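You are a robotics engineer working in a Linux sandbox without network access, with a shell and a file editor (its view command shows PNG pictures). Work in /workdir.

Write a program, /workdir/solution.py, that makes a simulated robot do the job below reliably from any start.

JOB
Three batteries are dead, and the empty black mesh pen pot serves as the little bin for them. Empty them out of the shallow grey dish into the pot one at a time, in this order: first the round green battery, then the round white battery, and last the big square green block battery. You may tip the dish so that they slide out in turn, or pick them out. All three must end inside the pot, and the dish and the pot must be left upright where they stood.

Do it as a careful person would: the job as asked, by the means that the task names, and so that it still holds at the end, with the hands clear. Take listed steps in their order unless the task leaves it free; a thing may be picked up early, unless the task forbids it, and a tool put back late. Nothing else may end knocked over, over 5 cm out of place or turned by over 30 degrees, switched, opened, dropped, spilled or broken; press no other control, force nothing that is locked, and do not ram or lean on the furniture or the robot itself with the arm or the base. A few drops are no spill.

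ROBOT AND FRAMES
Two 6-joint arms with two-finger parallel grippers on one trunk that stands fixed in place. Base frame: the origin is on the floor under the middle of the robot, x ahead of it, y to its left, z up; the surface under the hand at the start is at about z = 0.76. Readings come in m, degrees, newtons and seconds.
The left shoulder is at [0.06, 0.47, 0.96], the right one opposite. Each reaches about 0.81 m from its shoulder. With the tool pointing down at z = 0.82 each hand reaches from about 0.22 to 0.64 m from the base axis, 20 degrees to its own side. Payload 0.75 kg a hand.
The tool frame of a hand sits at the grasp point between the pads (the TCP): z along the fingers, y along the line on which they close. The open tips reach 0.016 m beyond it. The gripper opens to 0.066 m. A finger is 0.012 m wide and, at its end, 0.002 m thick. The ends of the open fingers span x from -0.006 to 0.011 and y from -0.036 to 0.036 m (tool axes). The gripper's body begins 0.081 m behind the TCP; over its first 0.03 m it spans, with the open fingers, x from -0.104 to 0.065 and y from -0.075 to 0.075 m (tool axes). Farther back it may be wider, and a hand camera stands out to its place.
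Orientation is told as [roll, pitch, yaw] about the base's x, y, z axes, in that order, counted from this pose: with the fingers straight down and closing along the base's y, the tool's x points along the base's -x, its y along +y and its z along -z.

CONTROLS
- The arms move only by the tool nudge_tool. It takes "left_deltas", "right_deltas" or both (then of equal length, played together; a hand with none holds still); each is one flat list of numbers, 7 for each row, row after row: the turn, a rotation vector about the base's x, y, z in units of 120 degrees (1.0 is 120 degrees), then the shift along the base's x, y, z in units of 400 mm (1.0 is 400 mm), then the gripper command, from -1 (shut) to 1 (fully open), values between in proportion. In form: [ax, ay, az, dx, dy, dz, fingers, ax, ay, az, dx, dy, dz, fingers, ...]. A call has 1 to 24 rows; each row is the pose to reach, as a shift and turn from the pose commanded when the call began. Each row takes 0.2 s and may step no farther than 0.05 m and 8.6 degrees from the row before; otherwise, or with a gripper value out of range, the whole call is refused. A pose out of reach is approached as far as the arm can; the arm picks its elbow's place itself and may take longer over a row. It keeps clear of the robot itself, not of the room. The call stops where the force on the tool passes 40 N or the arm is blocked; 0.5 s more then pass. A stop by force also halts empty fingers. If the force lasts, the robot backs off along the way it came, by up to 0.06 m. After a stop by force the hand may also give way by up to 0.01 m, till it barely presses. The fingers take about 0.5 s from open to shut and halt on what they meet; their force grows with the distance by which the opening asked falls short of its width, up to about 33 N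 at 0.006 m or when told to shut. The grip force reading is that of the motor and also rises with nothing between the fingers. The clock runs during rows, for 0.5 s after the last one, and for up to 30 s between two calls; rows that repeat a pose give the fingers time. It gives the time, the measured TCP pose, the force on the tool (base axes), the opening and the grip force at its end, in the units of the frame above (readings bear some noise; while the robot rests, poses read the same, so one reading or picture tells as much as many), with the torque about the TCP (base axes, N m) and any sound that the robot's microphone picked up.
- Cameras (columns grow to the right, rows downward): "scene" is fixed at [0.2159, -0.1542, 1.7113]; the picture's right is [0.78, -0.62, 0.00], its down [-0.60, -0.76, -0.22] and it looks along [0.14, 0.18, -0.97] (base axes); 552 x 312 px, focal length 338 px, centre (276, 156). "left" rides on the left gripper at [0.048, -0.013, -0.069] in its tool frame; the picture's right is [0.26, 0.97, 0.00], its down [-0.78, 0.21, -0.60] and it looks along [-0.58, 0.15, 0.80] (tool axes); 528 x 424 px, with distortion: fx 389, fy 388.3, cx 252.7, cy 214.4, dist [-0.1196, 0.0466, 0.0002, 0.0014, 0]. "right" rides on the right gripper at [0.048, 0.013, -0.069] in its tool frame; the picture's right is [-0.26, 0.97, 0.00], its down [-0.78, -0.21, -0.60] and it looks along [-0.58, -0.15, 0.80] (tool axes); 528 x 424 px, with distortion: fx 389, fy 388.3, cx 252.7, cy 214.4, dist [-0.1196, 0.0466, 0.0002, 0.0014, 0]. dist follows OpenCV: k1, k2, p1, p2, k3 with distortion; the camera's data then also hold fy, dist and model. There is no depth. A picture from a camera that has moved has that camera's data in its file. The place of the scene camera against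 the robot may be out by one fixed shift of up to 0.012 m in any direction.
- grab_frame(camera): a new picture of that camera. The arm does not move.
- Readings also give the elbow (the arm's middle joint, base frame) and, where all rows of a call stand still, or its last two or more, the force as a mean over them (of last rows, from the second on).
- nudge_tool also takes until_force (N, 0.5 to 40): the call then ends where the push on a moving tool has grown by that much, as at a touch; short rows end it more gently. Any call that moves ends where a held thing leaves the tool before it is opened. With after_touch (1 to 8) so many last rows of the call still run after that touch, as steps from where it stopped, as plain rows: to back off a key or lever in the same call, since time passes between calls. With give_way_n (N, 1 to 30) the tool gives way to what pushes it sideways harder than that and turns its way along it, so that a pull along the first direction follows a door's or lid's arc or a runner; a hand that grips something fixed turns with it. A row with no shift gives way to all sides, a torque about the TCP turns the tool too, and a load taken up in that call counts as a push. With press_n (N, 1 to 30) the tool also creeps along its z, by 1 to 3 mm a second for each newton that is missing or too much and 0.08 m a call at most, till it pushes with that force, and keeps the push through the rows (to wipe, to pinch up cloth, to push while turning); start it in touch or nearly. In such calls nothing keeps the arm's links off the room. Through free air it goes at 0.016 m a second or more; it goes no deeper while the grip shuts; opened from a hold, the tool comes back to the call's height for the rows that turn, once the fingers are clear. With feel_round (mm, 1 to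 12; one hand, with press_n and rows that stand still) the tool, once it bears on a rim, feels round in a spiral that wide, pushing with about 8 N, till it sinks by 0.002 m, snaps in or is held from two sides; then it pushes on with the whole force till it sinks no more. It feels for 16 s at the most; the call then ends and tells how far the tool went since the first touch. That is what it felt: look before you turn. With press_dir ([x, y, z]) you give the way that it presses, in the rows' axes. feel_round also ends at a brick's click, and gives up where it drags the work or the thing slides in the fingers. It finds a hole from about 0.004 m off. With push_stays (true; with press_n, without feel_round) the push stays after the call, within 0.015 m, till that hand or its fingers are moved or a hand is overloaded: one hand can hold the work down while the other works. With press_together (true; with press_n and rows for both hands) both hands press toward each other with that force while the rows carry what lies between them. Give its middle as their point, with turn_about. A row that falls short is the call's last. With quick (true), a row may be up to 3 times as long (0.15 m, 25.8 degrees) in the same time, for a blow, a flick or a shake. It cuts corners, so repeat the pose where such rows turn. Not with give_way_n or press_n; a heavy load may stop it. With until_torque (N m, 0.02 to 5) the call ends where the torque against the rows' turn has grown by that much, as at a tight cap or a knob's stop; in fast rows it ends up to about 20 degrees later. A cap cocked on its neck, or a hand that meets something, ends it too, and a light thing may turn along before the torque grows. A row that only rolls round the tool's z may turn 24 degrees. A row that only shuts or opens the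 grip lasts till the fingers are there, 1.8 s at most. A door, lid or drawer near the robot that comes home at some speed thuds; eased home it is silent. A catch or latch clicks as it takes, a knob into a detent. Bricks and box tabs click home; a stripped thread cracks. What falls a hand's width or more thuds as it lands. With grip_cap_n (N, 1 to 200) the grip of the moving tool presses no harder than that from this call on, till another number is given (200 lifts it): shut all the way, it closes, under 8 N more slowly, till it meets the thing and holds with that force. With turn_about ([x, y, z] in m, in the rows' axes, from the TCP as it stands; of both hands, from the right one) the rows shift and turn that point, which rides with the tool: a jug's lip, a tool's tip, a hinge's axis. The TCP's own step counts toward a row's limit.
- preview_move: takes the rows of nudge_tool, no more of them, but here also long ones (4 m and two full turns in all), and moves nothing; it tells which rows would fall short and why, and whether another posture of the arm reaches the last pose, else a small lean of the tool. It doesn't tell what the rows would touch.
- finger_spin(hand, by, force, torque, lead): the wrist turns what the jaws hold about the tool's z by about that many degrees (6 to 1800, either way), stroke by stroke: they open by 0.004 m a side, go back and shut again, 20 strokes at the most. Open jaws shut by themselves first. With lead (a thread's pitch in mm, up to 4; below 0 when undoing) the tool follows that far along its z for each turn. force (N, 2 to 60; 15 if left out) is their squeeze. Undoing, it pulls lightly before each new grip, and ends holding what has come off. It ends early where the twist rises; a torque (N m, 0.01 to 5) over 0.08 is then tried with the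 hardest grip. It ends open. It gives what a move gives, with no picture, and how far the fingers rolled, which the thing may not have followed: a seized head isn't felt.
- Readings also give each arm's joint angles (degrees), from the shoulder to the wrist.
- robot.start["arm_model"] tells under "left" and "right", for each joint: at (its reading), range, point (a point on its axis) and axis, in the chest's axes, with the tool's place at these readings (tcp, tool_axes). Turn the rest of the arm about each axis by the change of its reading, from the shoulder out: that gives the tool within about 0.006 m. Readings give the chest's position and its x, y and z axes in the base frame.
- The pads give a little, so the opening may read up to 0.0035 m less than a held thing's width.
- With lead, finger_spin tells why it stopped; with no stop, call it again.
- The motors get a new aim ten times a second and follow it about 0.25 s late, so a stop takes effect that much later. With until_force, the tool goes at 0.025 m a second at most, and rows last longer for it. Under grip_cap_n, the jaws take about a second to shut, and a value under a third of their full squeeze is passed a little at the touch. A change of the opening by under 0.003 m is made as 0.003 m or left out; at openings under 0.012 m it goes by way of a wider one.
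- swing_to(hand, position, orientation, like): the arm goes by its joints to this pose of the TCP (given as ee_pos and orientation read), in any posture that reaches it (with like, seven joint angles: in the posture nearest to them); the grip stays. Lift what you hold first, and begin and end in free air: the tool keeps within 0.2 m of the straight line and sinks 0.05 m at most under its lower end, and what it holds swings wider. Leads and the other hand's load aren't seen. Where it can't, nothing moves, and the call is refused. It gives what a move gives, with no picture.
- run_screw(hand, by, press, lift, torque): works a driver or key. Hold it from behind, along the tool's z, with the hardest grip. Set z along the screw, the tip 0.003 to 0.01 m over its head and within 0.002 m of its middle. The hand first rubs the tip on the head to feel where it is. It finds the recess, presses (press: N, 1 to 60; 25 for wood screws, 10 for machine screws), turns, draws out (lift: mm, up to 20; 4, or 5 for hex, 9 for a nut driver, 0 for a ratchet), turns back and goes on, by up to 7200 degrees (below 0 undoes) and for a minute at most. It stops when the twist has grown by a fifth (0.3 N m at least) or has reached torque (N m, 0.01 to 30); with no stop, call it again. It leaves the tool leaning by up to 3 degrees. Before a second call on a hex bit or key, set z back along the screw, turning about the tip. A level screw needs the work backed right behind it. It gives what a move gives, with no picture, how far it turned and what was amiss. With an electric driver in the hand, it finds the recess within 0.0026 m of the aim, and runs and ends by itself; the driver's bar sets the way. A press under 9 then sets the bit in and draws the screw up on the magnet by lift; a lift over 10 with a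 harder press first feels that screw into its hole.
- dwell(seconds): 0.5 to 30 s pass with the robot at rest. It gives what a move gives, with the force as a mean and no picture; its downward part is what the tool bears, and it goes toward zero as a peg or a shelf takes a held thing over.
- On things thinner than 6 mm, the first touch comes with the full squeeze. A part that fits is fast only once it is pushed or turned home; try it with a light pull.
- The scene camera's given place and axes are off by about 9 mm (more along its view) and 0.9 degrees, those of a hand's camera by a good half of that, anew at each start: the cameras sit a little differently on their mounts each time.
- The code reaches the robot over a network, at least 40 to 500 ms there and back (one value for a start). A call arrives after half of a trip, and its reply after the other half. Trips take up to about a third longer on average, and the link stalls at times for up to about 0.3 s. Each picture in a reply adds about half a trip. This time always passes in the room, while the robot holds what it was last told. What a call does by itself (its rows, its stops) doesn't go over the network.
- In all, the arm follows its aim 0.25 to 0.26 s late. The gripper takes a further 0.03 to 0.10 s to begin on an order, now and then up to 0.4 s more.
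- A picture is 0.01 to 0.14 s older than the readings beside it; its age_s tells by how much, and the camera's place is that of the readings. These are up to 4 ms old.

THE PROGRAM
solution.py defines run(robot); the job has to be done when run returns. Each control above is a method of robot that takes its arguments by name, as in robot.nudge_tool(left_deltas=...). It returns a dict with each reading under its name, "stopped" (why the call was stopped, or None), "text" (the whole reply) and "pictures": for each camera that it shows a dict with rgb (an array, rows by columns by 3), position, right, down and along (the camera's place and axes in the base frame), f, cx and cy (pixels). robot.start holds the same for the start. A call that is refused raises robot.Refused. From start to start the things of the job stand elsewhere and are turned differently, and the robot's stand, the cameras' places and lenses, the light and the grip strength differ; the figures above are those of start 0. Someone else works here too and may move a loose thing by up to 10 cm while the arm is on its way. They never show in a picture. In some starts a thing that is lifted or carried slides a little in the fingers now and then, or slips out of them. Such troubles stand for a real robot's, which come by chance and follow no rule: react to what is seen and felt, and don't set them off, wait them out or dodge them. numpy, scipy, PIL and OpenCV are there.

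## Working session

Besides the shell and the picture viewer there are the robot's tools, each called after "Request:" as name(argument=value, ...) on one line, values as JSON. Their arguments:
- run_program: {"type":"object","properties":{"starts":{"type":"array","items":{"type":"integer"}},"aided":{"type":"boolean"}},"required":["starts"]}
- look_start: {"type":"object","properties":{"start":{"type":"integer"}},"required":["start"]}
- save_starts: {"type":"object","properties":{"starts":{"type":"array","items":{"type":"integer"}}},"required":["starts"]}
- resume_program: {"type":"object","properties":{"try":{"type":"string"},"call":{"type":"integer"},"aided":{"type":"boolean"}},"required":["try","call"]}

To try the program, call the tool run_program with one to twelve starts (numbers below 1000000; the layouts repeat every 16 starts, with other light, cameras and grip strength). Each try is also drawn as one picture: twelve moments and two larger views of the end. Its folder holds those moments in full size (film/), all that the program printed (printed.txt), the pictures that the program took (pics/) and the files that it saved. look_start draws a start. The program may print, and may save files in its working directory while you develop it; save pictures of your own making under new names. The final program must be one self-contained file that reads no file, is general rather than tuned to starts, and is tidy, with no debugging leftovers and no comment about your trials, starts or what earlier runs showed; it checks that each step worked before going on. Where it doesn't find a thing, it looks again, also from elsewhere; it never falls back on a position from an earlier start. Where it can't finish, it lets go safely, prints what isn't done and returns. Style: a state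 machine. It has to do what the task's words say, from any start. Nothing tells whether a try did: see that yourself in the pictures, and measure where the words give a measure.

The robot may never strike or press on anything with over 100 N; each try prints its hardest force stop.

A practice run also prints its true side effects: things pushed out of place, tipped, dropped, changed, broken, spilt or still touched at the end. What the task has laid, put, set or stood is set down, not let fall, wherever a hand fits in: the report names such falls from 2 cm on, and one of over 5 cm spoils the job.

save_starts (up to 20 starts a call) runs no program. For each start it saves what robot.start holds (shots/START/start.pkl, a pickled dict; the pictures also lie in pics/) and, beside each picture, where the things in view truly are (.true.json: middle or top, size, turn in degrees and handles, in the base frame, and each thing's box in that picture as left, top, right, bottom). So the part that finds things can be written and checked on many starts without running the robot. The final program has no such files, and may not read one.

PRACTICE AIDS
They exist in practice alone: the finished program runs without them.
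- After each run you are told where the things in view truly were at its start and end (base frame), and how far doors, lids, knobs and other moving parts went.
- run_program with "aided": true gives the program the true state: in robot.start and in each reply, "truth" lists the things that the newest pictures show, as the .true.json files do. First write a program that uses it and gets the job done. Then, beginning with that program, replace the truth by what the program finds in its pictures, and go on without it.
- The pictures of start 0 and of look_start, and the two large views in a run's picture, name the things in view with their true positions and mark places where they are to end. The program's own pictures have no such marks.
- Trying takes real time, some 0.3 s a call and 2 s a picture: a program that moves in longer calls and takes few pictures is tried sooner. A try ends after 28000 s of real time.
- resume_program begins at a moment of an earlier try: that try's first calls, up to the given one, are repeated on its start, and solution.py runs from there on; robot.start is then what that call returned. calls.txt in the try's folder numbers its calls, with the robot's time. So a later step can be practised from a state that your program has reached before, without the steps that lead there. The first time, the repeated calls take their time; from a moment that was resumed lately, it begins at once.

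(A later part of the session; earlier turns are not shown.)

```bash
cd /workdir; ls; wc -l p*.py; cat build.sh
```

```text
ana.py
bak
bak2
build.sh
chk1.py
chk2.py
data.py
dev.py
fitfinger.py
fitfinger2.py
head.py
lib.py
mont.py
p1_vision.py
p2_find.py
p3_arm.py
p4_plan.py
p5_job.py
pics
play.pkl
probe1.py
probe3.py
probe4.py
probe5.py
rl.py
runs
shots
show.py
solution.py
start0
t_bat.py
t_bat2.py
t_blk.py
t_cal.py
t_cap.py
t_cell.py
t_chr.py
t_clut.py
t_col.py
t_crop.py
t_desc.py
t_dims.py
t_dish.py
t_dish2.py
t_grips.py
t_h.py
t_moved.py
t_near.py
t_one.py
t_plan.py
t_play.py
t_play2.py
t_play3.py
t_pot.py
t_potall.py
t_stand.py
t_stats.py
t_surv.py
t_touch.py
t_z.py
viz
x_desc.py
x_drop.py
x_drop2.py
x_far.py
x_touch.py
  241 p1_vision.py
  309 p2_find.py
  175 p3_arm.py
  102 p4_plan.py
  314 p5_job.py
   45 probe1.py
   72 probe3.py
   78 probe4.py
   30 probe5.py
 1366 total
cat p1_vision.py p2_find.py p3_arm.py p4_plan.py p5_job.py > lib.py
cat lib.py dev.py $1 > solution.py
```

```bash
cd /workdir; cat p5_job.py
```

```text
class State(Enum):
    PREPARE = auto()
    FIND_POT = auto()
    FIND_DISH = auto()
    FIND_BATTERY = auto()
    PLAN_GRASP = auto()
    APPROACH = auto()
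    GRASP = auto()
    CARRY = auto()
    RELEASE = auto()
    CHECK = auto()
    TICK_OFF = auto()
    HAND_OVER = auto()
    RECOVER = auto()
    GIVE_UP = auto()
    FINISH = auto()
    END = auto()


def table_places(near):
    """Places that cover the table within reach, the nearest first, and then the places between them."""
    grids = product((0.32, 0.44, 0.56), np.linspace(-0.36, 0.36, 7)), product((0.38, 0.5), np.linspace(-0.3, 0.3, 6))
    return [place for grid in grids for place in sorted(grid, key=lambda place: apart(place, near))]


class Job:
    """The state machine. Each state is the method of its name and returns the state that follows."""

    def __init__(self, robot):
        self.robot = robot
        self.arms = [Arm(robot, side) for side in ("left", "right")]
        self.todo = list(NAMES)
        self.dish = self.pot = None
        self.pot_view = None  # the last look into the pot before the present battery was taken
        self.seen = {}  # the batteries that the last look at the table showed
        self.glimpse = None  # where that look showed the present battery, if it takes a second look to be sure
        self.clutter = None  # points on other things near the present battery
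        self.places = []  # where the present battery is still to be looked for
        self.battery = self.plan = self.taken_at = None
        self.failed_plans = []
        self.short_arm = None  # an arm that turned out not to reach the pot
        self.left_over_pot = False  # whether the present battery left the fingers over the pot's mouth
        self.setbacks, self.trouble = 0, None

    def run(self):
        state = State.PREPARE
        while state is not State.END:
            try:
                state = getattr(self, state.name.lower())()
            except (Interrupted, self.robot.Refused) as error:
                self.trouble = str(error)
                state = State.RECOVER

    def scene(self):
        return View(self.robot.grab_frame(camera="scene")["pictures"]["scene"])

    def take_arm(self, arm):
        """Parks the working arm if another is to take over. Tells if it did."""
        if arm is self.arm or self.arm.load is not None:
            return False
        self.arm.travel(self.arm.home, FULL_OPENING)
        self.arm = arm
        return True

    def take_arm_for(self, place, reach):
        """Changes to the other arm if the place is out of reach and that one is nearer."""
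        self.take_arm(min(self.arms, key=lambda arm: max(apart(arm.shoulder, place), reach) - 0.02 * (arm is self.arm)))

    def look_at(self, point, sight):
        self.arm.bias = np.zeros(6)
        self.arm.travel(self.arm.facing(np.array(point), sight), FULL_OPENING if self.arm.load is None else None)
        return self.arm.look()

    def see_pot(self, place, sight):
        """Looks for the pot near the place and notes where it is. Gives the view if it showed."""
        point = np.r_[place[:2], POT_TOP]
        view = self.look_at(point, sight)
        pot = locate_pot(view, point, 0.14)
        self.pot = self.pot if pot is None else pot
        return None if pot is None else view

    def pot_places(self):
        if self.pot is not None:
            yield self.pot
        yield from (spot[1:3] for spot in spot_pot(self.scene(), MIDDLE, 0.25, 3) if spot[0] > 0.5)
        yield from table_places(MIDDLE if self.pot is None else self.pot)

    def survey(self, place):
        """Looks at a place on the table and notes the dish and the batteries there. Tells if the dish showed."""
        view = self.look_at([*place[:2], DISH_FLOOR], SURVEY)
        dish = locate_dish(view, place, 0.12, self.arm.pose[:3])
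        if dish is not None:
            self.arm.level(view, dish[3:5], dish[5])
            self.dish = dish[:3]
        floor, doubt = (TABLE, 0.008) if dish is None else (DISH_FLOOR, 0.0015)
        view.hide(np.vstack([ring(POT_RADIUS, z) for z in (TABLE, POT_TOP)]) + [*self.pot[:2], 0])
        found = [locate_battery(view, name, place, 0.12, floor, doubt) for name in self.todo]
        self.seen = {battery.name: battery for battery in found if battery and (battery.plain or battery.name != "white")}
        self.glimpse = found[0].place if found[0] and (not found[0].plain or apart(found[0].place, place) > 0.07) else None
        for solid in [placed(dish_hull(), *self.dish[:2], 0.0, self.dish[2])] + [placed(b.hull, *b.place) for b in found if b]:
            view.hide(solid)
        self.clutter = clutter_near(view, found[0].place if found[0] else place)
        return dish is not None

    def track(self, span):
        """Looks at the present battery again and notes where it is now. Tells if it showed."""
        name, half, place, _ = self.battery
        found = locate_battery(self.arm.look(), name, place, span, place[2] - half[2], 0.004, self.battery)
        self.battery = found or self.battery
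        return found is not None

    def grasp_with(self, arm):
        battery = self.seen[self.todo[0]]
        others = [other for other in self.seen.values() if other is not battery]
        return best_grasp(arm, battery, obstacles(self.dish, self.pot, others, self.clutter), self.failed_plans)

    def effort(self, arm):
        """The cost of fetching the present battery with this arm."""
        plan = self.grasp_with(arm)
        misses_pot = arm is self.short_arm or apart(arm.shoulder, self.pot) > POT_REACH
        return plan.cost + (arm is not self.arm) + 3 * misses_pot if plan else np.inf

    def set_down(self, shift):
        """Lays the held battery down as it was taken, shifted by this much."""
        arm = self.arm
        arm.bias = np.zeros(6)
        pose = self.taken_at + np.r_[shift, 0, 0, 0]
        arm.travel(raised(pose, 0.09))
        arm.move([raised(pose, 0.03)], step=0.02)
        for height in (0.012, 0.0):
            arm.descend(raised(pose, height))
        arm.load = None
        arm.move([arm.poised(0.5)], self.plan.opening, rest=3)

    def prepare(self):
        for arm in self.arms:
            arm.travel(arm.home, FULL_OPENING)
        self.dish = np.array(spot_dish(self.scene(), MIDDLE, 0.3)[1:])
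        return State.FIND_POT

    def find_pot(self):
        holding = self.arm.load is not None
        for place in self.pot_places():
            self.take_arm_for(place, POT_REACH)
            view = self.see_pot(place, POT_AHEAD if holding else POT_FROM_ABOVE)
            if view and holding:
                return State.CARRY
            if view:
                self.pot_view = view, self.pot
                return State.FIND_DISH
        self.trouble = "the pot was not found"
        return State.GIVE_UP

    def find_dish(self):
        near = np.mean([self.dish[:2]] + [self.seen[name].place[:2] for name in self.todo if name in self.seen], axis=0)
        for place in [near if apart(near, self.dish) < 0.04 else self.dish] + table_places(self.dish):
            self.take_arm_for(place, PICK_REACH)
            if self.survey(place):
                self.places.append(self.dish[:2])
                self.places += table_places(self.places[0])
                return State.FIND_BATTERY
        self.trouble = "the dish was not found"
        return State.GIVE_UP

    def find_battery(self):
        name = self.todo[0]
        if self.glimpse is not None:
            self.survey(self.glimpse)
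        if name in self.seen:
            self.places, self.left_over_pot = [], False
            return State.PLAN_GRASP
        if self.places:
            self.take_arm_for(self.places[0], PICK_REACH)
            self.survey(self.places.pop(0))
            return State.FIND_BATTERY
        self.trouble = f"the {NAMES[name]} was not found"
        return State.TICK_OFF if self.left_over_pot else State.GIVE_UP

    def plan_grasp(self):
        name = self.todo[0]
        if self.take_arm(min(self.arms, key=self.effort)):
            self.see_pot(self.pot, POT_FROM_ABOVE)
            self.survey(self.seen[name].place)
        self.battery = self.seen.get(name)
        self.plan = self.battery and self.grasp_with(self.arm)
        if not self.plan:
            raise Interrupted(f"the fingers cannot get at the {NAMES[name]}")
        return State.APPROACH

    def approach(self):
        arm, plan = self.arm, self.plan
        pose = grasp_pose(arm, plan, self.battery)
        arm.travel(drawn_back(pose, plan.depth + 0.11), plan.opening)
        for aside in (0.0, 0.018):
            arm.move([drawn_back(pose, plan.depth + 0.06) + np.r_[aside * tool_axes(pose)[:, 0], 0, 0, 0]], step=0.02)
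            if in_sight := self.track(0.025):
                break
        for above, back in ((plan.depth + 0.012, 0.014), (plan.depth + 0.004, 0.0), (0.0, 0.0)):
            if not in_sight:
                raise Interrupted(f"the {NAMES[self.battery.name]} is no longer where it was")
            pose = grasp_pose(arm, plan, self.battery)
            arm.descend(drawn_back(backed_off(pose, above), back))
            in_sight = above and self.track(0.007)
        for _ in range(3):
            if arm.pose[2] > pose[2] + 0.001 and not arm.bears_down:
                arm.descend(np.r_[arm.pose[:2], pose[2], arm.pose[3:]])
        if arm.pose[2] > pose[2] + 0.006:
            raise Interrupted("the fingers did not get down beside the battery")
        return State.GRASP

    def grasp(self):
        arm, battery = self.arm, self.battery
        load = (placed(battery.hull, *battery.place) - arm.pose[:3]) @ tool_axes(arm.pose)
        arm.move([arm.poised(0.8 if arm.bears_down else 0.55)], 0.0, rest=3)
        # The pads give a little, and the block's terminals add to its length.
        if not self.plan.width - 0.0036 < arm.width < 1.1 * self.plan.width - 0.002:
            arm.move([arm.poised(0.8)], self.plan.opening, rest=2)
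            raise Interrupted("the fingers did not close on the battery alone")
        arm.load, self.taken_at = load - [0, load[:, 1].mean(), 0], arm.pose + arm.bias
        return State.FIND_POT

    def carry(self):
        arm = self.arm
        for height in (0.035, 0.0):
            pose = release_pose(arm, self.pot, arm.width + RELEASE_GAP)
            if pose is None:
                return State.HAND_OVER
            if height:
                arm.move([raised(pose, height)], step=0.02)
            else:
                arm.descend(pose)
            pot = locate_pot(arm.look(), self.pot, 0.015)
            if pot is None:
                raise Interrupted("the pot is no longer where it was")
            self.pot = pot
        middle = arm.pose[:3] + tool_axes(arm.pose) @ arm.load.mean(0)
        if apart(middle, self.pot) > 0.013 or middle[2] > self.pot[2] + 0.04:
            raise Interrupted("the battery did not get into the pot's mouth")
        return State.RELEASE

    def release(self):
        arm = self.arm
        arm.load, self.left_over_pot = None, True
        arm.move([arm.poised(0.5)], arm.width + RELEASE_GAP, rest=3)
        return State.CHECK

    def check(self):
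        name = self.todo[0]
        before = area_in_pot(*self.pot_view, name)
        self.take_arm_for(self.pot, POT_REACH)
        for shift in ((0, 0), (-0.04, 0.04), (0.04, 0.04)):
            view = self.see_pot(self.pot[:2] + shift, POT_FROM_ABOVE)
            if view and area_in_pot(view, self.pot, name) - before > LEAST_AREA:
                self.pot_view = view, self.pot
                return State.TICK_OFF
        self.places = table_places(self.pot)[:4]
        return State.FIND_DISH

    def tick_off(self):
        print(f"The {NAMES[self.todo.pop(0)]} is in the pot.")
        self.setbacks, self.failed_plans, self.battery, self.plan, self.left_over_pot = 0, [], None, None, False
        return State.FIND_DISH if self.todo else State.FINISH

    def hand_over(self):
        """Lays the battery on a bare patch of the table, from where the other arm can take it to the pot."""
        arm = self.short_arm = self.arm
        view = self.look_at([*BETWEEN_ARMS, TABLE], SURVEY)
        for place in bare_places(view, BETWEEN_ARMS, 0.1, 0.035):
            pose = np.r_[place, self.taken_at[2:]]
            if arm.stretch(pose) < EASY_REACH and all(apart(other.shoulder, place) < PICK_REACH - 0.03 for other in self.arms):
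                self.set_down(np.r_[place - self.taken_at[:2], 0.0])
                raise Interrupted("the pot is out of this arm's reach")
        self.trouble = "the pot is out of reach"
        return State.GIVE_UP

    def recover(self):
        print(f"Setback: {self.trouble}.")
        arm = self.arm
        self.setbacks += 1
        if self.setbacks > MOST_SETBACKS:
            return State.GIVE_UP
        if self.pot_view is None:
            return State.PREPARE
        if arm.load is not None:
            return State.FIND_POT
        self.failed_plans += [self.plan] if self.plan else []
        self.places, self.plan = [arm.pose[:2]] + ([self.battery.place[:2]] if self.battery else []), None
        if apart(arm.pose, self.pot) < 0.1 and arm.pose[2] > POT_TOP - 0.03:
            self.left_over_pot = self.left_over_pot or apart(arm.pose, self.pot) < POT_INNER
            return State.CHECK
        return State.FIND_DISH

    def give_up(self):
        print(f"Not done, because {self.trouble}: " + ", ".join(NAMES[name] for name in self.todo) + ".")
        try:
            if self.arm.load is not None:
                self.set_down(np.zeros(3))
        except (Interrupted, self.robot.Refused) as error:
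            print(f"The battery could not be put back: {error}.")
        return State.FINISH

    def finish(self):
        try:
            self.arm.travel(self.arm.home)
        except (Interrupted, self.robot.Refused) as error:
            print(f"The arm could not be parked: {error}.")
        return State.END


def run(robot):
    Job(robot).run()
```

```bash
cd /workdir; cat p1_vision.py
```

```text
"""Moves three batteries from the dish into the pen pot, one at a time and in the order asked."""
from collections import namedtuple
from enum import Enum, auto
from itertools import product

import cv2
import numpy as np
from scipy.spatial.transform import Rotation

TABLE = 0.76
DISH_OUTER, DISH_INNER = np.array([0.065, 0.045]), np.array([0.0624, 0.0424])
DISH_FLOOR, DISH_TOP = TABLE + 0.003, TABLE + 0.012
POT_RADIUS, POT_INNER, POT_TOP = 0.040, 0.036, TABLE + 0.098
CELL_RADIUS, CELL_HALF, CAP_START, CAP_END = 0.00715, 0.0254, 0.0139, 0.0237
BLOCK_HALF = np.array([0.0131, 0.0087, 0.0228])
BLOCK_RESTS = [BLOCK_HALF[order] for order in ([0, 1, 2], [2, 0, 1], [2, 1, 0])]
TIP = np.array([0.0032, 0.0, 0.016])
UP = np.array([0.0, 0.0, 1.0])
DOWNWARD = np.diag([-1.0, 1.0, -1.0])
NAMES = {"green": "round green battery", "white": "round white battery", "block": "green block battery"}
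MIDDLE, BETWEEN_ARMS = (0.48, 0.0), (0.36, 0.0)
PICK_REACH, POT_REACH = 0.65, 0.745
LEAST_AREA, MOST_SETBACKS = 9e-5, 10
FULL_OPENING, RELEASE_GAP = 0.066, 0.011
UPPER_ARM, FOREARM, WRIST = 0.306, 0.3, 0.2
EASY_REACH, FULL_REACH, FLIP = 0.578, 0.6, 165
PLAY, BEARING_FORCE = np.array([2.25, 0.65]), 8.5
LOWEST_LOOK, CLEAR_HEIGHT = TABLE + 0.15, TABLE + 0.18
Sight = namedtuple("Sight", "point flipped least_lean most_lean")
SURVEY = Sight((-0.035, 0.0, 0.15), False, 0, 20)
POT_FROM_ABOVE = Sight((-0.115, 0.0, 0.094), True, 42, 52)
POT_AHEAD = Sight((-0.02, 0.04, 0.12), True, 25, 52)


def turn(vector):
    return Rotation.from_rotvec(vector, degrees=True).as_matrix()


def heading(angle):
    return np.array([np.cos(np.radians(angle)), np.sin(np.radians(angle))])


def wrapped(angle):
    return (angle + 180) % 360 - 180


def apart(a, b):
    return np.hypot(a[0] - b[0], a[1] - b[1])


def corners(half):
    return np.array(list(product((-1, 1), repeat=len(half)))) * half


def ring(radius, z, count=48):
    return np.c_[radius * heading(np.arange(count) * 360 / count).T, np.full(count, z)]


def placed(points, x, y, z, yaw):
    return points @ turn([0, 0, yaw]).T + [x, y, z]


def dish_hull():
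    return np.vstack([np.c_[corners(DISH_OUTER), np.full(4, z)] for z in (TABLE, DISH_TOP)])


def finger_section(side, opening, back):
    """Corners of a finger's cross-section in the tool frame, `back` metres behind its tip."""
    xs = (0.0081 + 0.218 * back, -0.0017 - 0.326 * back)
    ys = (opening / 2 + 0.0825 * back, opening / 2 + 0.0021 + 0.389 * min(back, 0.066))
    return np.array([[x, side * y, TIP[2] - back] for x in xs for y in ys])


def finger_solids(opening):
    solids = []
    for side in (-1, 1):
        solids.append(np.vstack([finger_section(side, opening, back) for back in (0.0, 0.066)]))
        bulge = finger_section(side, opening, 0.058)
        solids.append(np.vstack([bulge, bulge + [0.0115, 0.0, -0.008], bulge + [0.0115, 0.0, -0.014]]))
    return solids


class View:
    """A picture, its camera's pose, and colour maps measured against the bare table."""

    def __init__(self, picture, position=None, axes=None, hidden_by=()):
        self.focal = np.array([picture["f"], picture.get("fy", picture["f"])])
        self.centre = np.array([picture["cx"], picture["cy"]])
        self.dist = picture.get("dist", np.zeros(5))
        self.position = np.array(picture["position"]) if position is None else position
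        self.axes = np.c_[picture["right"], picture["down"], picture["along"]] if axes is None else axes
        rgb = cv2.GaussianBlur(picture["rgb"].astype(np.float32), (0, 0), 0.7)
        self.free = np.ones(rgb.shape[:2], np.float32)
        for solid in hidden_by:
            self.hide(solid)
        grey = rgb.mean(2)
        plain = (np.ptp(rgb, axis=2) < 0.25 * grey) & (grey > 0.8 * np.percentile(grey, 95))
        white = np.median(rgb[plain], axis=0) if plain.any() else np.full(3, 160.0)
        red, green, blue = np.moveaxis(rgb / white.astype(np.float32), 2, 0)
        self.light = (red + green + blue) / 3
        self.chroma = green - (red + blue) / 2
        self.green = self.chroma / (self.light + 0.08)
        self.blue = (blue - red) / (self.light + 0.08)

    def rays(self, points):
        local = (points - self.position) @ self.axes
        return local[..., :2] / np.maximum(local[..., 2:], 0.002)

    def pixels(self, rays):
        x, y = np.moveaxis(rays, -1, 0)
        k1, k2, p1, p2, k3 = self.dist
        r = np.minimum(x * x + y * y, 1.2)
        scale = 1 + r * (k1 + r * (k2 + r * k3))
        scale += 2 * np.clip(p1 * y + p2 * x, -0.02, 0.02)
        return np.stack([x * scale + p2 * r, y * scale + p1 * r], -1) * self.focal + self.centre

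    def project(self, points):
        return self.pixels(self.rays(points))

    def sample(self, image, pixels):
        grid = pixels.reshape(-1, pixels.shape[-2], 2).astype(np.float32)
        return cv2.remap(image, grid, None, cv2.INTER_LINEAR).reshape(pixels.shape[:-1])

    def scale(self, point):
        """Pixels to the metre at this point."""
        return self.focal[0] / np.linalg.norm(self.position - point)

    def outline(self, solid):
        """Indices of the corners of a convex solid that make up its silhouette, in order."""
        return cv2.convexHull(self.rays(solid).astype(np.float32), returnPoints=False)[:, 0]

    def silhouette(self, solid):
        loop = solid[self.outline(solid)]
        steps = np.linspace(0, 1, 24, endpoint=False)[:, None]
        border = loop[:, None] + steps * (np.roll(loop, -1, 0) - loop)[:, None]
        mask = np.zeros(self.free.shape, np.uint8)
        cv2.fillPoly(mask, [np.round(self.project(border.reshape(-1, 3))).astype(np.int32)], 1)
        return mask

    def hide(self, solid):
        self.free[cv2.dilate(self.silhouette(solid), np.ones((7, 7), np.uint8)) > 0] = 0

    def level(self, pivot, tilt, height):
        """Moves the camera so that a table seen tilted about the pivot and too high comes to lie at TABLE."""
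        back = turn([*tilt, 0]).T
        self.position = back @ (self.position - pivot) + pivot - height * UP
        self.axes = back @ self.axes

    def plan(self, centre, span, step, z):
        """The points of a square patch of the level plane at z, and their pixels."""
        line = np.arange(-span, span + step / 2, step)
        x, y = np.meshgrid(centre[0] + line, centre[1] + line)
        points = np.dstack([x, y, np.full_like(x, z)])
        return points, self.project(points)


Edge = namedtuple("Edge", "loop image contrast keep", defaults=(None,))
Fit = namedtuple("Fit", "values error seen share")


def edge_samples(view, edge, place, spacing=5.0):
    """Points along a closed loop, with their pixels and the outward normals there."""
    start, end = edge.loop, np.roll(edge.loop, -1, 0)
    a, b = view.project(place(start)), view.project(place(end))
    length = np.linalg.norm(b - a, axis=1) + 1e-9
    total = np.r_[0, np.cumsum(length)]
    at = np.linspace(0, total[-1], int(np.clip(total[-1] / spacing, 24, 240)), endpoint=False) + 1e-6
    index = np.searchsorted(total, at) - 1
    points = start[index] + ((at - total[index]) / length[index])[:, None] * (end - start)[index]
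    sense = np.sign(np.sum(a[:, 0] * b[:, 1] - a[:, 1] * b[:, 0]))
    normals = sense * ((b - a) / length[:, None])[index][:, ::-1] * [1, -1]
    keep = np.ones(len(points), bool) if edge.keep is None else edge.keep(points)
    return points[keep], view.project(place(points[keep])), normals[keep]


def fit_edges(view, edges, place, values, spread, reaches, tolerance=1.2):
    """Adjusts `values` until the loops, put into the view by place(points, values), lie on the picture's edges.

    edges(values) lists the loops. An edge's image must fall outwards by at least its contrast a pixel.
    """
    prior, values, spread = np.array(values, float), np.array(values, float), np.array(spread, float)
    for reach in reaches:
        offsets = np.arange(-reach - 1, reach + 1.1, 0.5)
        points, normals, targets, seen, total = [], [], [], 0, 0
        for edge in edges(values):
            model, pixels, outward = edge_samples(view, edge, lambda p: place(p, values))
            line = pixels[:, None] + offsets[:, None] * outward[:, None]
            free = view.sample(view.free, line) > 0.99
            fall = -np.gradient(view.sample(edge.image, line), 0.5, axis=1) / edge.contrast
            fall *= cv2.erode(free.astype(np.uint8), np.ones((1, 3), np.uint8))
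            best = np.argmax(fall * (1 - 0.5 * (offsets / (reach + 1)) ** 2), axis=1)
            peak = fall[np.arange(len(best)), best]
            weight = np.clip(fall - 0.6 * peak[:, None], 1e-9, None) * (abs(offsets - offsets[best, None]) < 2.1)
            shift = (weight * offsets).sum(1) / weight.sum(1)
            visible = free[:, abs(offsets) < 2.1].all(1)
            found = visible & (peak > 1)
            points.append(model[found])
            normals.append(outward[found])
            targets.append((pixels + shift[:, None] * outward)[found])
            seen, total = seen + visible.sum(), total + len(model)
        points, normals, targets = np.vstack(points), np.vstack(normals), np.vstack(targets)
        if len(points) < 10:
            return Fit(prior, spread, seen / max(total, 1), 0.0)

        def misses(trial):
            return np.sum((view.project(place(points, trial)) - targets) * normals, axis=1)

        miss = misses(values)
        slope = np.column_stack([(misses(values + 0.01 * step) - miss) / 0.01 for step in np.diag(spread)])
        change, lead = np.zeros(len(values)), (values - prior) / spread
        for width in np.geomspace(reach, max(tolerance / 2, reach / 6), 6):
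            weight = 1 / (1 + ((miss + slope @ change) / width) ** 2) ** 2
            stiffness = slope.T @ (weight[:, None] * slope) + np.eye(len(values))
            change = -np.linalg.solve(stiffness, slope.T @ (weight * miss) + lead)
        values = values + change * spread
    error = np.sqrt(np.diag(np.linalg.inv(stiffness))) * spread
    return Fit(values, error, seen / total, np.sum(abs(misses(values)) < tolerance) / seen)


def calibrate_camera(picture, position, axes, opening):
    """The hand camera's true place and axes in the tool frame, from the outline of the open fingers."""
    view = View(picture, position, axes)
    darkness = -np.log(view.light + 0.05)
    edges = []
    for side in (-1, 1):
        wedge = np.vstack([finger_section(side, opening, back) for back in (0.0, 0.045)])
        edges.append(Edge(wedge[view.outline(wedge)], darkness, 0.06, lambda points: points[:, 2] > -0.02))
    samples = [edge_samples(view, edge, lambda points: points, 12.0) for edge in edges]
    points, _, normals = (np.vstack(part) for part in zip(*samples))
    across, along = np.arange(-0.012, 0.0121, 0.0015), np.arange(-0.024, 0.0241, 0.003)
    shifts = np.array(list(product(across, across, along))) @ axes.T
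    pixels = view.project(points - shifts[:, None])
    inside, outside = (view.sample(view.light, pixels + step * normals) for step in (-6, 6))
    counted = view.sample(view.free, pixels)
    start = shifts[np.argmax(np.sum(counted * (np.minimum(outside, 0.6) - 2 * inside), axis=1))]

    def place(points, values):
        return (points - position - values[:3]) @ turn(values[3:]) + position

    fit = fit_edges(view, lambda values: edges, place, np.r_[start, 0, 0, 0], [0.006] * 3 + [0.4] * 3, (10, 6, 3, 2))
    return position + fit.values[:3], turn(fit.values[3:]) @ axes, fit
```

```bash
cd /workdir; cat p2_find.py
```

```text
def ramp(values, low, high):
    return np.clip((values - low) / (high - low), 0, 1).astype(np.float32)


Patch = namedtuple("Patch", "image z covers weight")


def peaks(scores, points, spacing, count):
    """Indices of the highest scores on a grid of points, no two of them closer than the spacing."""
    scores = scores.copy()
    while count > 0 and scores.max() > -np.inf:
        at = np.unravel_index(np.argmax(scores), scores.shape)
        scores[np.linalg.norm(points - points[at], axis=2) < spacing] = -np.inf
        count -= 1
        yield at


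def match(view, patches, centre, span, step, radius, angles, count=1):
    """The best places (score, x, y, yaw) for a pattern of level patches. What is hidden counts as half."""
    line = np.arange(-round(radius / step), round(radius / step) + 1) * step
    u, v = np.meshgrid(line, line)
    layers = []
    for patch in patches:
        points, pixels = view.plan(centre, span + line[-1], step, patch.z)
        layers.append(view.sample((2 * patch.image - 1) * view.free, pixels))
    scores = []
    for angle in angles:
        c, s = heading(angle)
        kernels = [patch.covers(c * u + s * v, c * v - s * u).astype(np.float32) for patch in patches]
        scores.append(sum(patch.weight * cv2.filter2D(layer, -1, kernel / kernel.sum())
                          for patch, layer, kernel in zip(patches, layers, kernels)))
    inner = np.s_[len(line) // 2:-(len(line) // 2), len(line) // 2:-(len(line) // 2)]
    best = np.max(scores, 0)[inner] / sum(patch.weight for patch in patches)
    yaws, points = np.asarray(angles)[np.argmax(scores, 0)][inner], points[inner]
    return [(float(best[at]), *points[at][:2], float(yaws[at])) for at in peaks(best, points, radius, count)]


def box(half_x, half_y, shift=0.0):
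    return lambda u, v: (abs(u - shift) <= half_x) & (abs(v) <= half_y)


def frame(half_x, half_y, width):
    return lambda u, v: box(half_x + width, half_y + width)(u, v) & ~box(half_x, half_y)(u, v)


def band(inner, outer):
    return lambda u, v: (np.hypot(u, v) >= inner) & (np.hypot(u, v) <= outer)


def bare_map(view):
    return ramp(view.light, 0.55, 0.8) * ramp(abs(view.blue), 0.1, 0.05)


def spot_dish(view, centre, span):
    grey_blue = ramp(view.blue, 0.04, 0.1) * ramp(view.blue, 0.45, 0.3)
    dish = np.maximum(grey_blue * ramp(view.light, 0.2, 0.35) * ramp(view.light, 0.95, 0.8), ramp(view.green, 0.1, 0.3))
    patches = [Patch(dish, DISH_TOP, box(*DISH_OUTER), 1), Patch(dish, DISH_TOP, frame(*DISH_OUTER - 0.012, 0.012), 1),
               Patch(bare_map(view), DISH_TOP, frame(*DISH_OUTER + 0.002, 0.012), 1.5)]
    return match(view, patches, centre, span, 0.003, 0.1, np.arange(0, 180, 5))[0]


def spot_pot(view, centre, span, count):
    """Dark round shapes of the pot's size, for a camera too far away to make out its rim."""
    dark, middle = ramp(view.light, 0.8, 0.6) * ramp(abs(view.blue), 0.5, 0.3), (TABLE + POT_TOP) / 2
    patches = [Patch(dark, TABLE, band(0.02, 0.035), 1), Patch(dark, POT_TOP, band(0.025, 0.039), 1),
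               Patch(1 - dark, middle, band(0.047, 0.062), 2)]
    return match(view, patches, centre, span, 0.003, 0.063, [0], count)


def spot_rim(view, centre, span, top, count):
    """Thin dark rings of the size of the pot's rim."""
    dark = ramp(view.light, 0.55, 0.3)
    patches = [Patch(dark, top, band(POT_INNER, POT_RADIUS), 2), Patch(1 - dark, top, band(0.042, 0.047), 1.5),
               Patch(1 - dark, top, band(0.029, 0.034), 0.5)]
    return match(view, patches, centre, span, 0.002, 0.048, [0], count)


def fit_dish(view, x, y, yaw, pivot, spread, reaches):
    """Fits the dish's x, y and yaw, and how far the view is off level (two tilts about the pivot and a height)."""
    def place(points, values):
        level = placed(points, values[0], values[1], values[5], values[2])
        return (level - pivot) @ turn([values[3], values[4], 0]).T + pivot

    mouth, shell = np.c_[corners(DISH_INNER), np.full(4, DISH_TOP)], dish_hull()
    shade, tint = -view.light, np.minimum(view.blue, 0.16)

    def edges(values):
        return [Edge(mouth[[0, 1, 3, 2]], shade, 0.025), Edge(shell[view.outline(place(shell, values))], tint, 0.015)]

    return fit_edges(view, edges, place, [x, y, yaw, 0, 0, 0], spread, reaches)


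def fit_pot(view, x, y, top):
    """Fits the middle of the pot's rim, and the tilt that the camera's own tilt lends it."""
    def place(points, values):
        return points @ turn([values[3], values[4], 0]).T + values[:3]

    rim = np.vstack([ring(POT_RADIUS, 0.0), ring(POT_RADIUS, -0.003)])
    shade = -view.light

    def edges(values):
        return [Edge(rim[view.outline(place(rim, values))], shade, 0.05)]

    return fit_edges(view, edges, place, [x, y, top, 0, 0], [0.004, 0.004, 0.008, 2, 2], (12, 8, 4, 3, 2),
                     max(1.2, 0.0004 * view.scale([x, y, top])))


def without_print(view, image, place):
    """Fills in the gaps that lettering leaves in a map, at the scale of things near this place."""
    size = 0.0016 * view.scale([*place[:2], TABLE])
    return cv2.morphologyEx(image, cv2.MORPH_CLOSE, cv2.getStructuringElement(cv2.MORPH_ELLIPSE, (2 * round(size) + 1,) * 2))


def label_map(view, name, place):
    """How much each pixel near this place looks like the label of this battery, from 0 to 1."""
    if name == "white":
        size = round(0.024 * view.scale([*place[:2], TABLE]))
        stands_out = cv2.morphologyEx(view.light, cv2.MORPH_TOPHAT, np.ones((size, size), np.uint8))
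        label = ramp(view.light, 0.55, 0.8) * ramp(abs(view.blue + 0.04), 0.12, 0.06) * ramp(view.green, 0.15, 0.08)
        label *= ramp(stands_out, 0.04, 0.12)
    else:
        hue = view.blue / np.maximum(view.green, 0.1)
        label = ramp(view.green, 0.12, 0.3) * (ramp(hue, 0.2, 0.45) if name == "green" else ramp(hue, 0.45, 0.2))
    return without_print(view, label, place)


def spot_lying_cell(view, label, dark, centre, span, floor, like):
    """Likely x, y, z and yaw of a lying round battery: a label, a dark cap at its plus end, and no label beside it."""
    z, half, middle = floor + 1.3 * CELL_RADIUS, (CELL_HALF + CAP_START) / 2, (CAP_START - CELL_HALF) / 2
    patches = [Patch(label, z, box(half, 0.006, middle), 2), Patch(dark, z, box(0.005, 0.006, CAP_START + 0.006), 1),
               Patch(1 - label, z, frame(CELL_HALF, CELL_RADIUS + 0.001, 0.003), 1)]
    angles = like.place[3] + np.array([-8, 0, 8, 172, 180, 188]) if like else np.arange(0, 360, 10)
    spots = [spot[1:] for spot in match(view, patches, centre, span, 0.0012, 0.032, angles, 2) if spot[0] > 0]
    spots += [like.place[[0, 1, 3]]] if like else []
    for (x, y, yaw), flipped, shift in product(spots, (False, True), (-0.004, 0.0, 0.004)):
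        yield [*([x, y] + (shift + 2 * flipped * middle) * heading(yaw)), floor + CELL_RADIUS, yaw + 180 * flipped]


def spot_standing_cell(view, label, dark, centre, span, floor, axis):
    """Likely x, y, z and yaw of a round battery that stands with its plus end pointing along the axis."""
    def vote(image, heights, bearings, radius):
        offsets = [np.dstack([*radius * heading(facing + bearing), 0 * facing]) + height * axis
                   for height, bearing in product(heights, bearings)]
        return view.sample((2 * image - 1) * view.free, view.project(points + offsets)).mean(0)

    points = view.plan(centre, span, 0.002, floor + CELL_HALF)[0]
    facing = np.degrees(np.arctan2(view.position[1] - points[..., 1], view.position[0] - points[..., 0]))
    score = sum(weight * (vote(image, heights, (-45, 0, 45), CELL_RADIUS) - vote(image, heights, (-90, 90), 1.5 * CELL_RADIUS))
                for image, heights, weight in ((label, (-0.02, -0.01, 0.0, 0.01), 1), (dark, (0.016, 0.021), 1.5)))
    return [[*points[at], 0.0] for at in peaks(score, points, 0.006, 4) if score[at] > 0.5]


def fit_battery(view, edges, start, doubt, tolerance):
    return fit_edges(view, edges, lambda points, values: placed(points, *values), start, [0.004, 0.004, doubt, 6],
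                     (8, 5, 3, 2, 2), max(1.2, tolerance * view.scale(start[:3])))


def cell_candidates(view, name, centre, span, floor, doubt, like):
    """Ways (score, half sizes, fit) to lay a round battery's label and cap on the picture's edges."""
    def sleeve(start, end, values, spread=87):
        eye = (view.position - values[:3]) @ turn([0, 0, values[3]]) @ rest
        arc = CELL_RADIUS * heading(np.degrees(np.arctan2(eye[2], eye[1])) + np.linspace(-spread, spread, 13)).T
        return np.vstack([np.c_[np.full(13, start), arc], np.c_[np.full(13, end), arc[::-1]]]) @ rest.T

    def edges(values):
        return [Edge(sleeve(-CELL_HALF, CAP_START, values), tint, 0.03 if name == "green" else 0.02),
                Edge(sleeve(CAP_START, CAP_END, values), shade, 0.02, lambda points: points @ rest[:, 0] > CAP_START + 0.001)]

    def cover(image, start, end, values):
        inside = view.silhouette(placed(sleeve(start, end, values, 50), *values)) * view.free
        return np.sum(image * inside) / max(inside.sum(), 1)

    label = label_map(view, name, centre)
    tint = without_print(view, 4 * view.chroma if name == "green" else view.light - 2 * view.blue, centre)
    shade = without_print(view, -view.light, centre)
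    dark = without_print(view, ramp(view.light, 0.55, 0.38) * ramp(abs(view.green), 0.25, 0.12), centre)
    for pitch in (0, -90, 90):
        rest = turn([0, pitch, 0])
        if like and like.rolls != (pitch == 0):
            continue
        spots = (spot_standing_cell(view, label, dark, centre, span, floor, rest[:, 0]) if pitch else
                 spot_lying_cell(view, label, dark, centre, span, floor, like))
        for spot in spots:
            fit = fit_battery(view, edges, spot, doubt, 0.0004)
            score = min(cover(label, -0.018, 0.006, fit.values), 0.5)
            score = score if like else min(score, cover(dark, 0.016, 0.022, fit.values))
            yield score, abs(rest) @ [CELL_HALF, CELL_RADIUS, CELL_RADIUS], fit


def rounded_box(half, radius=0.0015):
    return np.vstack([corners(half - radius + radius * np.eye(3)[axis]) for axis in range(3)])


def spot_block(view, centre, span, floor, rests, angles):
    """Likely ways (score, half sizes, x, y, yaw) in which the block battery rests, the best first."""
    label, spots = label_map(view, "block", centre), []
    if span > 0.03:
        score, *centre, _ = match(view, [Patch(label, floor + 0.015, band(0, 0.012), 1)], centre, span, 0.002, 0.03, [0])[0]
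        if score < 0:
            return spots
    vote = (2 * label - 1) * view.free
    for half, yaw in product(rests, angles):
        solid = rounded_box(half) @ turn([0, 0, yaw]).T
        place, step = np.r_[centre[:2], floor + half[2]], min(span, 0.02) / 4
        for step in step / np.array([1, 3]):
            places = place + [[*shift, 0] for shift in step * np.array(list(product(range(-4, 5), repeat=2)))]
            points, pixels, outward = edge_samples(view, Edge(solid[view.outline(solid + place)], None, None), lambda p: p + place, 8.0)
            pixels = view.project(points + places[:, None])
            depths = np.array([0.001, 0.003]) * view.scale(place)
            scores = sum(view.sample(vote, pixels - depth * outward) - view.sample(vote, pixels + depth * outward)
                         for depth in depths).mean(1) / 4
            place = places[np.argmax(scores)]
        spots.append((scores.max(), half, *place[:2], yaw))
    return sorted(spots, key=lambda spot: -spot[0])


def block_candidates(view, name, centre, span, floor, doubt, like):
    """Ways (score, half sizes, fit) to lay the block battery's outline on the picture's edges."""
    def edges(values):
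        return [Edge(solid[view.outline(placed(solid, *values))], tint, 0.03)]

    tint = without_print(view, 4 * view.chroma, centre)
    rests, angles = ([like.half], like.place[3] + np.array([-8, 0, 8])) if like else (BLOCK_RESTS, np.arange(0, 180, 10))
    for score, half, x, y, yaw in spot_block(view, centre, span, floor, rests, angles)[:5]:
        solid = rounded_box(half)
        yield score, half, fit_battery(view, edges, [x, y, floor + half[2], yaw], doubt, 0.0006)


class Battery(namedtuple("Battery", "name half place plain", defaults=(True,))):
    """A battery at rest: its half sizes, the x, y, z and yaw of its middle, and whether it was seen plainly."""

    @property
    def rolls(self):
        return self.name != "block" and self.half[0] > self.half[2]

    @property
    def hull(self):
        if not self.rolls:
            return corners(self.half)
        return np.vstack([ring(CELL_RADIUS, end, 12)[:, ::-1] for end in (-CELL_HALF, CELL_HALF)])


def locate_battery(view, name, centre, span, floor, doubt, like=None):
    """The battery of this name near the centre, or None. `doubt` is the uncertainty of the floor's height.

    With `like`, only a battery that rests and is turned much like that one is looked for.
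    """
    candidates = list((block_candidates if name == "block" else cell_candidates)(view, name, centre, span, floor, doubt, like))
    TRACE.append((name, candidates))
    good = [(fit.seen > 0.7 and fit.share > 0.64, score + fit.share, half, fit.values) for score, half, fit in candidates
            if score > 0.25 and fit.seen > 0.4 and fit.share > 0.48]
    if not good:
        return None
    plain, _, half, (x, y, z, yaw) = max(good, key=lambda entry: entry[1] + 0.3 * (entry[0] and not like))
    if like:
        yaw = like.place[3] + wrapped(2 * (yaw - like.place[3])) / 2
    return Battery(name, half, np.array([x, y, z, yaw]), plain)


def locate_dish(view, centre, span, pivot):
    """The values of fit_dish for the dish near the centre, or None."""
    score, x, y, yaw = spot_dish(view, centre, span)
    fit = fit_dish(view, x, y, yaw, pivot, [0.006, 0.006, 4, 3, 3, 0.006], (12, 8, 4, 3, 2))
    TRACE.append(("dish", [(score, None, fit)]))
    return fit.values if score > 0.25 and fit.seen > 0.5 and fit.share > 0.72 else None


def locate_pot(view, centre, span):
    """The middle of the pot's rim, or None. It must be a sharp dark ring with see-through mesh inside."""
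    tops = centre[2] + np.array([-0.012, 0.0, 0.012])
    spots = [(*spot, top) for top in tops for spot in spot_rim(view, centre, span, top, 2)]
    for score, x, y, _, top in sorted(spots, reverse=True)[:4]:
        fit = fit_pot(view, x, y, top)
        TRACE.append(("pot", [(score, None, fit)]))
        if fit.seen > 0.25 and fit.share > 0.6 and abs(fit.values[2] - POT_TOP) < 0.04:
            loops = view.project(np.stack([ring(radius, 0.0, 120) for radius in (0.038, 0.032)]) + fit.values[:3])
            rim, mesh = view.sample(view.light, loops)[:, (view.sample(view.free, loops) > 0.99).all(0)]
            if len(rim) and np.median(rim) < min(0.55, np.percentile(mesh, 88) - 0.15):
                return fit.values[:3]
    return None


def area_in_pot(view, pot, name):
    """How many square metres show against the pot's floor that may be this battery's label or bare metal end."""
    floor = pot - (POT_TOP - TABLE - 0.005) * UP
    inside = view.silhouette(ring(POT_INNER, 0.0) + pot) & view.silhouette(ring(POT_INNER - 0.003, 0.0) + floor)
    label = np.maximum(label_map(view, name, pot), label_map(view, "white", pot) * (name != "block"))
    label = cv2.morphologyEx(label, cv2.MORPH_OPEN, np.ones((5, 5), np.uint8))
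    TRACE.append(("area", np.sum(label * inside * view.free) / view.scale(floor) ** 2))
    return np.sum(label * inside * view.free) / view.scale(floor) ** 2


def clutter_near(view, centre):
    """Points near the centre where something dark or strongly coloured lies, other than what the view hides."""
    thing = ((view.light < 0.4) | (abs(view.blue) > 0.3)) & (view.green < 0.15)
    points, pixels = view.plan(centre, 0.05, 0.002, TABLE + 0.008)
    return points[view.sample(thing * view.free, pixels) > 0.9]


def bare_places(view, centre, span, radius):
    """Places near the centre with nothing but bare table within the radius, the roomiest first."""
    step = 0.005
    points, pixels = view.plan(centre, span + radius, step, TABLE)
    bare = view.sample(bare_map(view) * view.free, pixels) > 0.5
    room = step * cv2.distanceTransform(np.pad(bare, 1).astype(np.uint8), cv2.DIST_L2, 5)[1:-1, 1:-1]
    return points[room > radius][np.argsort(-room[room > radius]), :2]
TRACE = []
```

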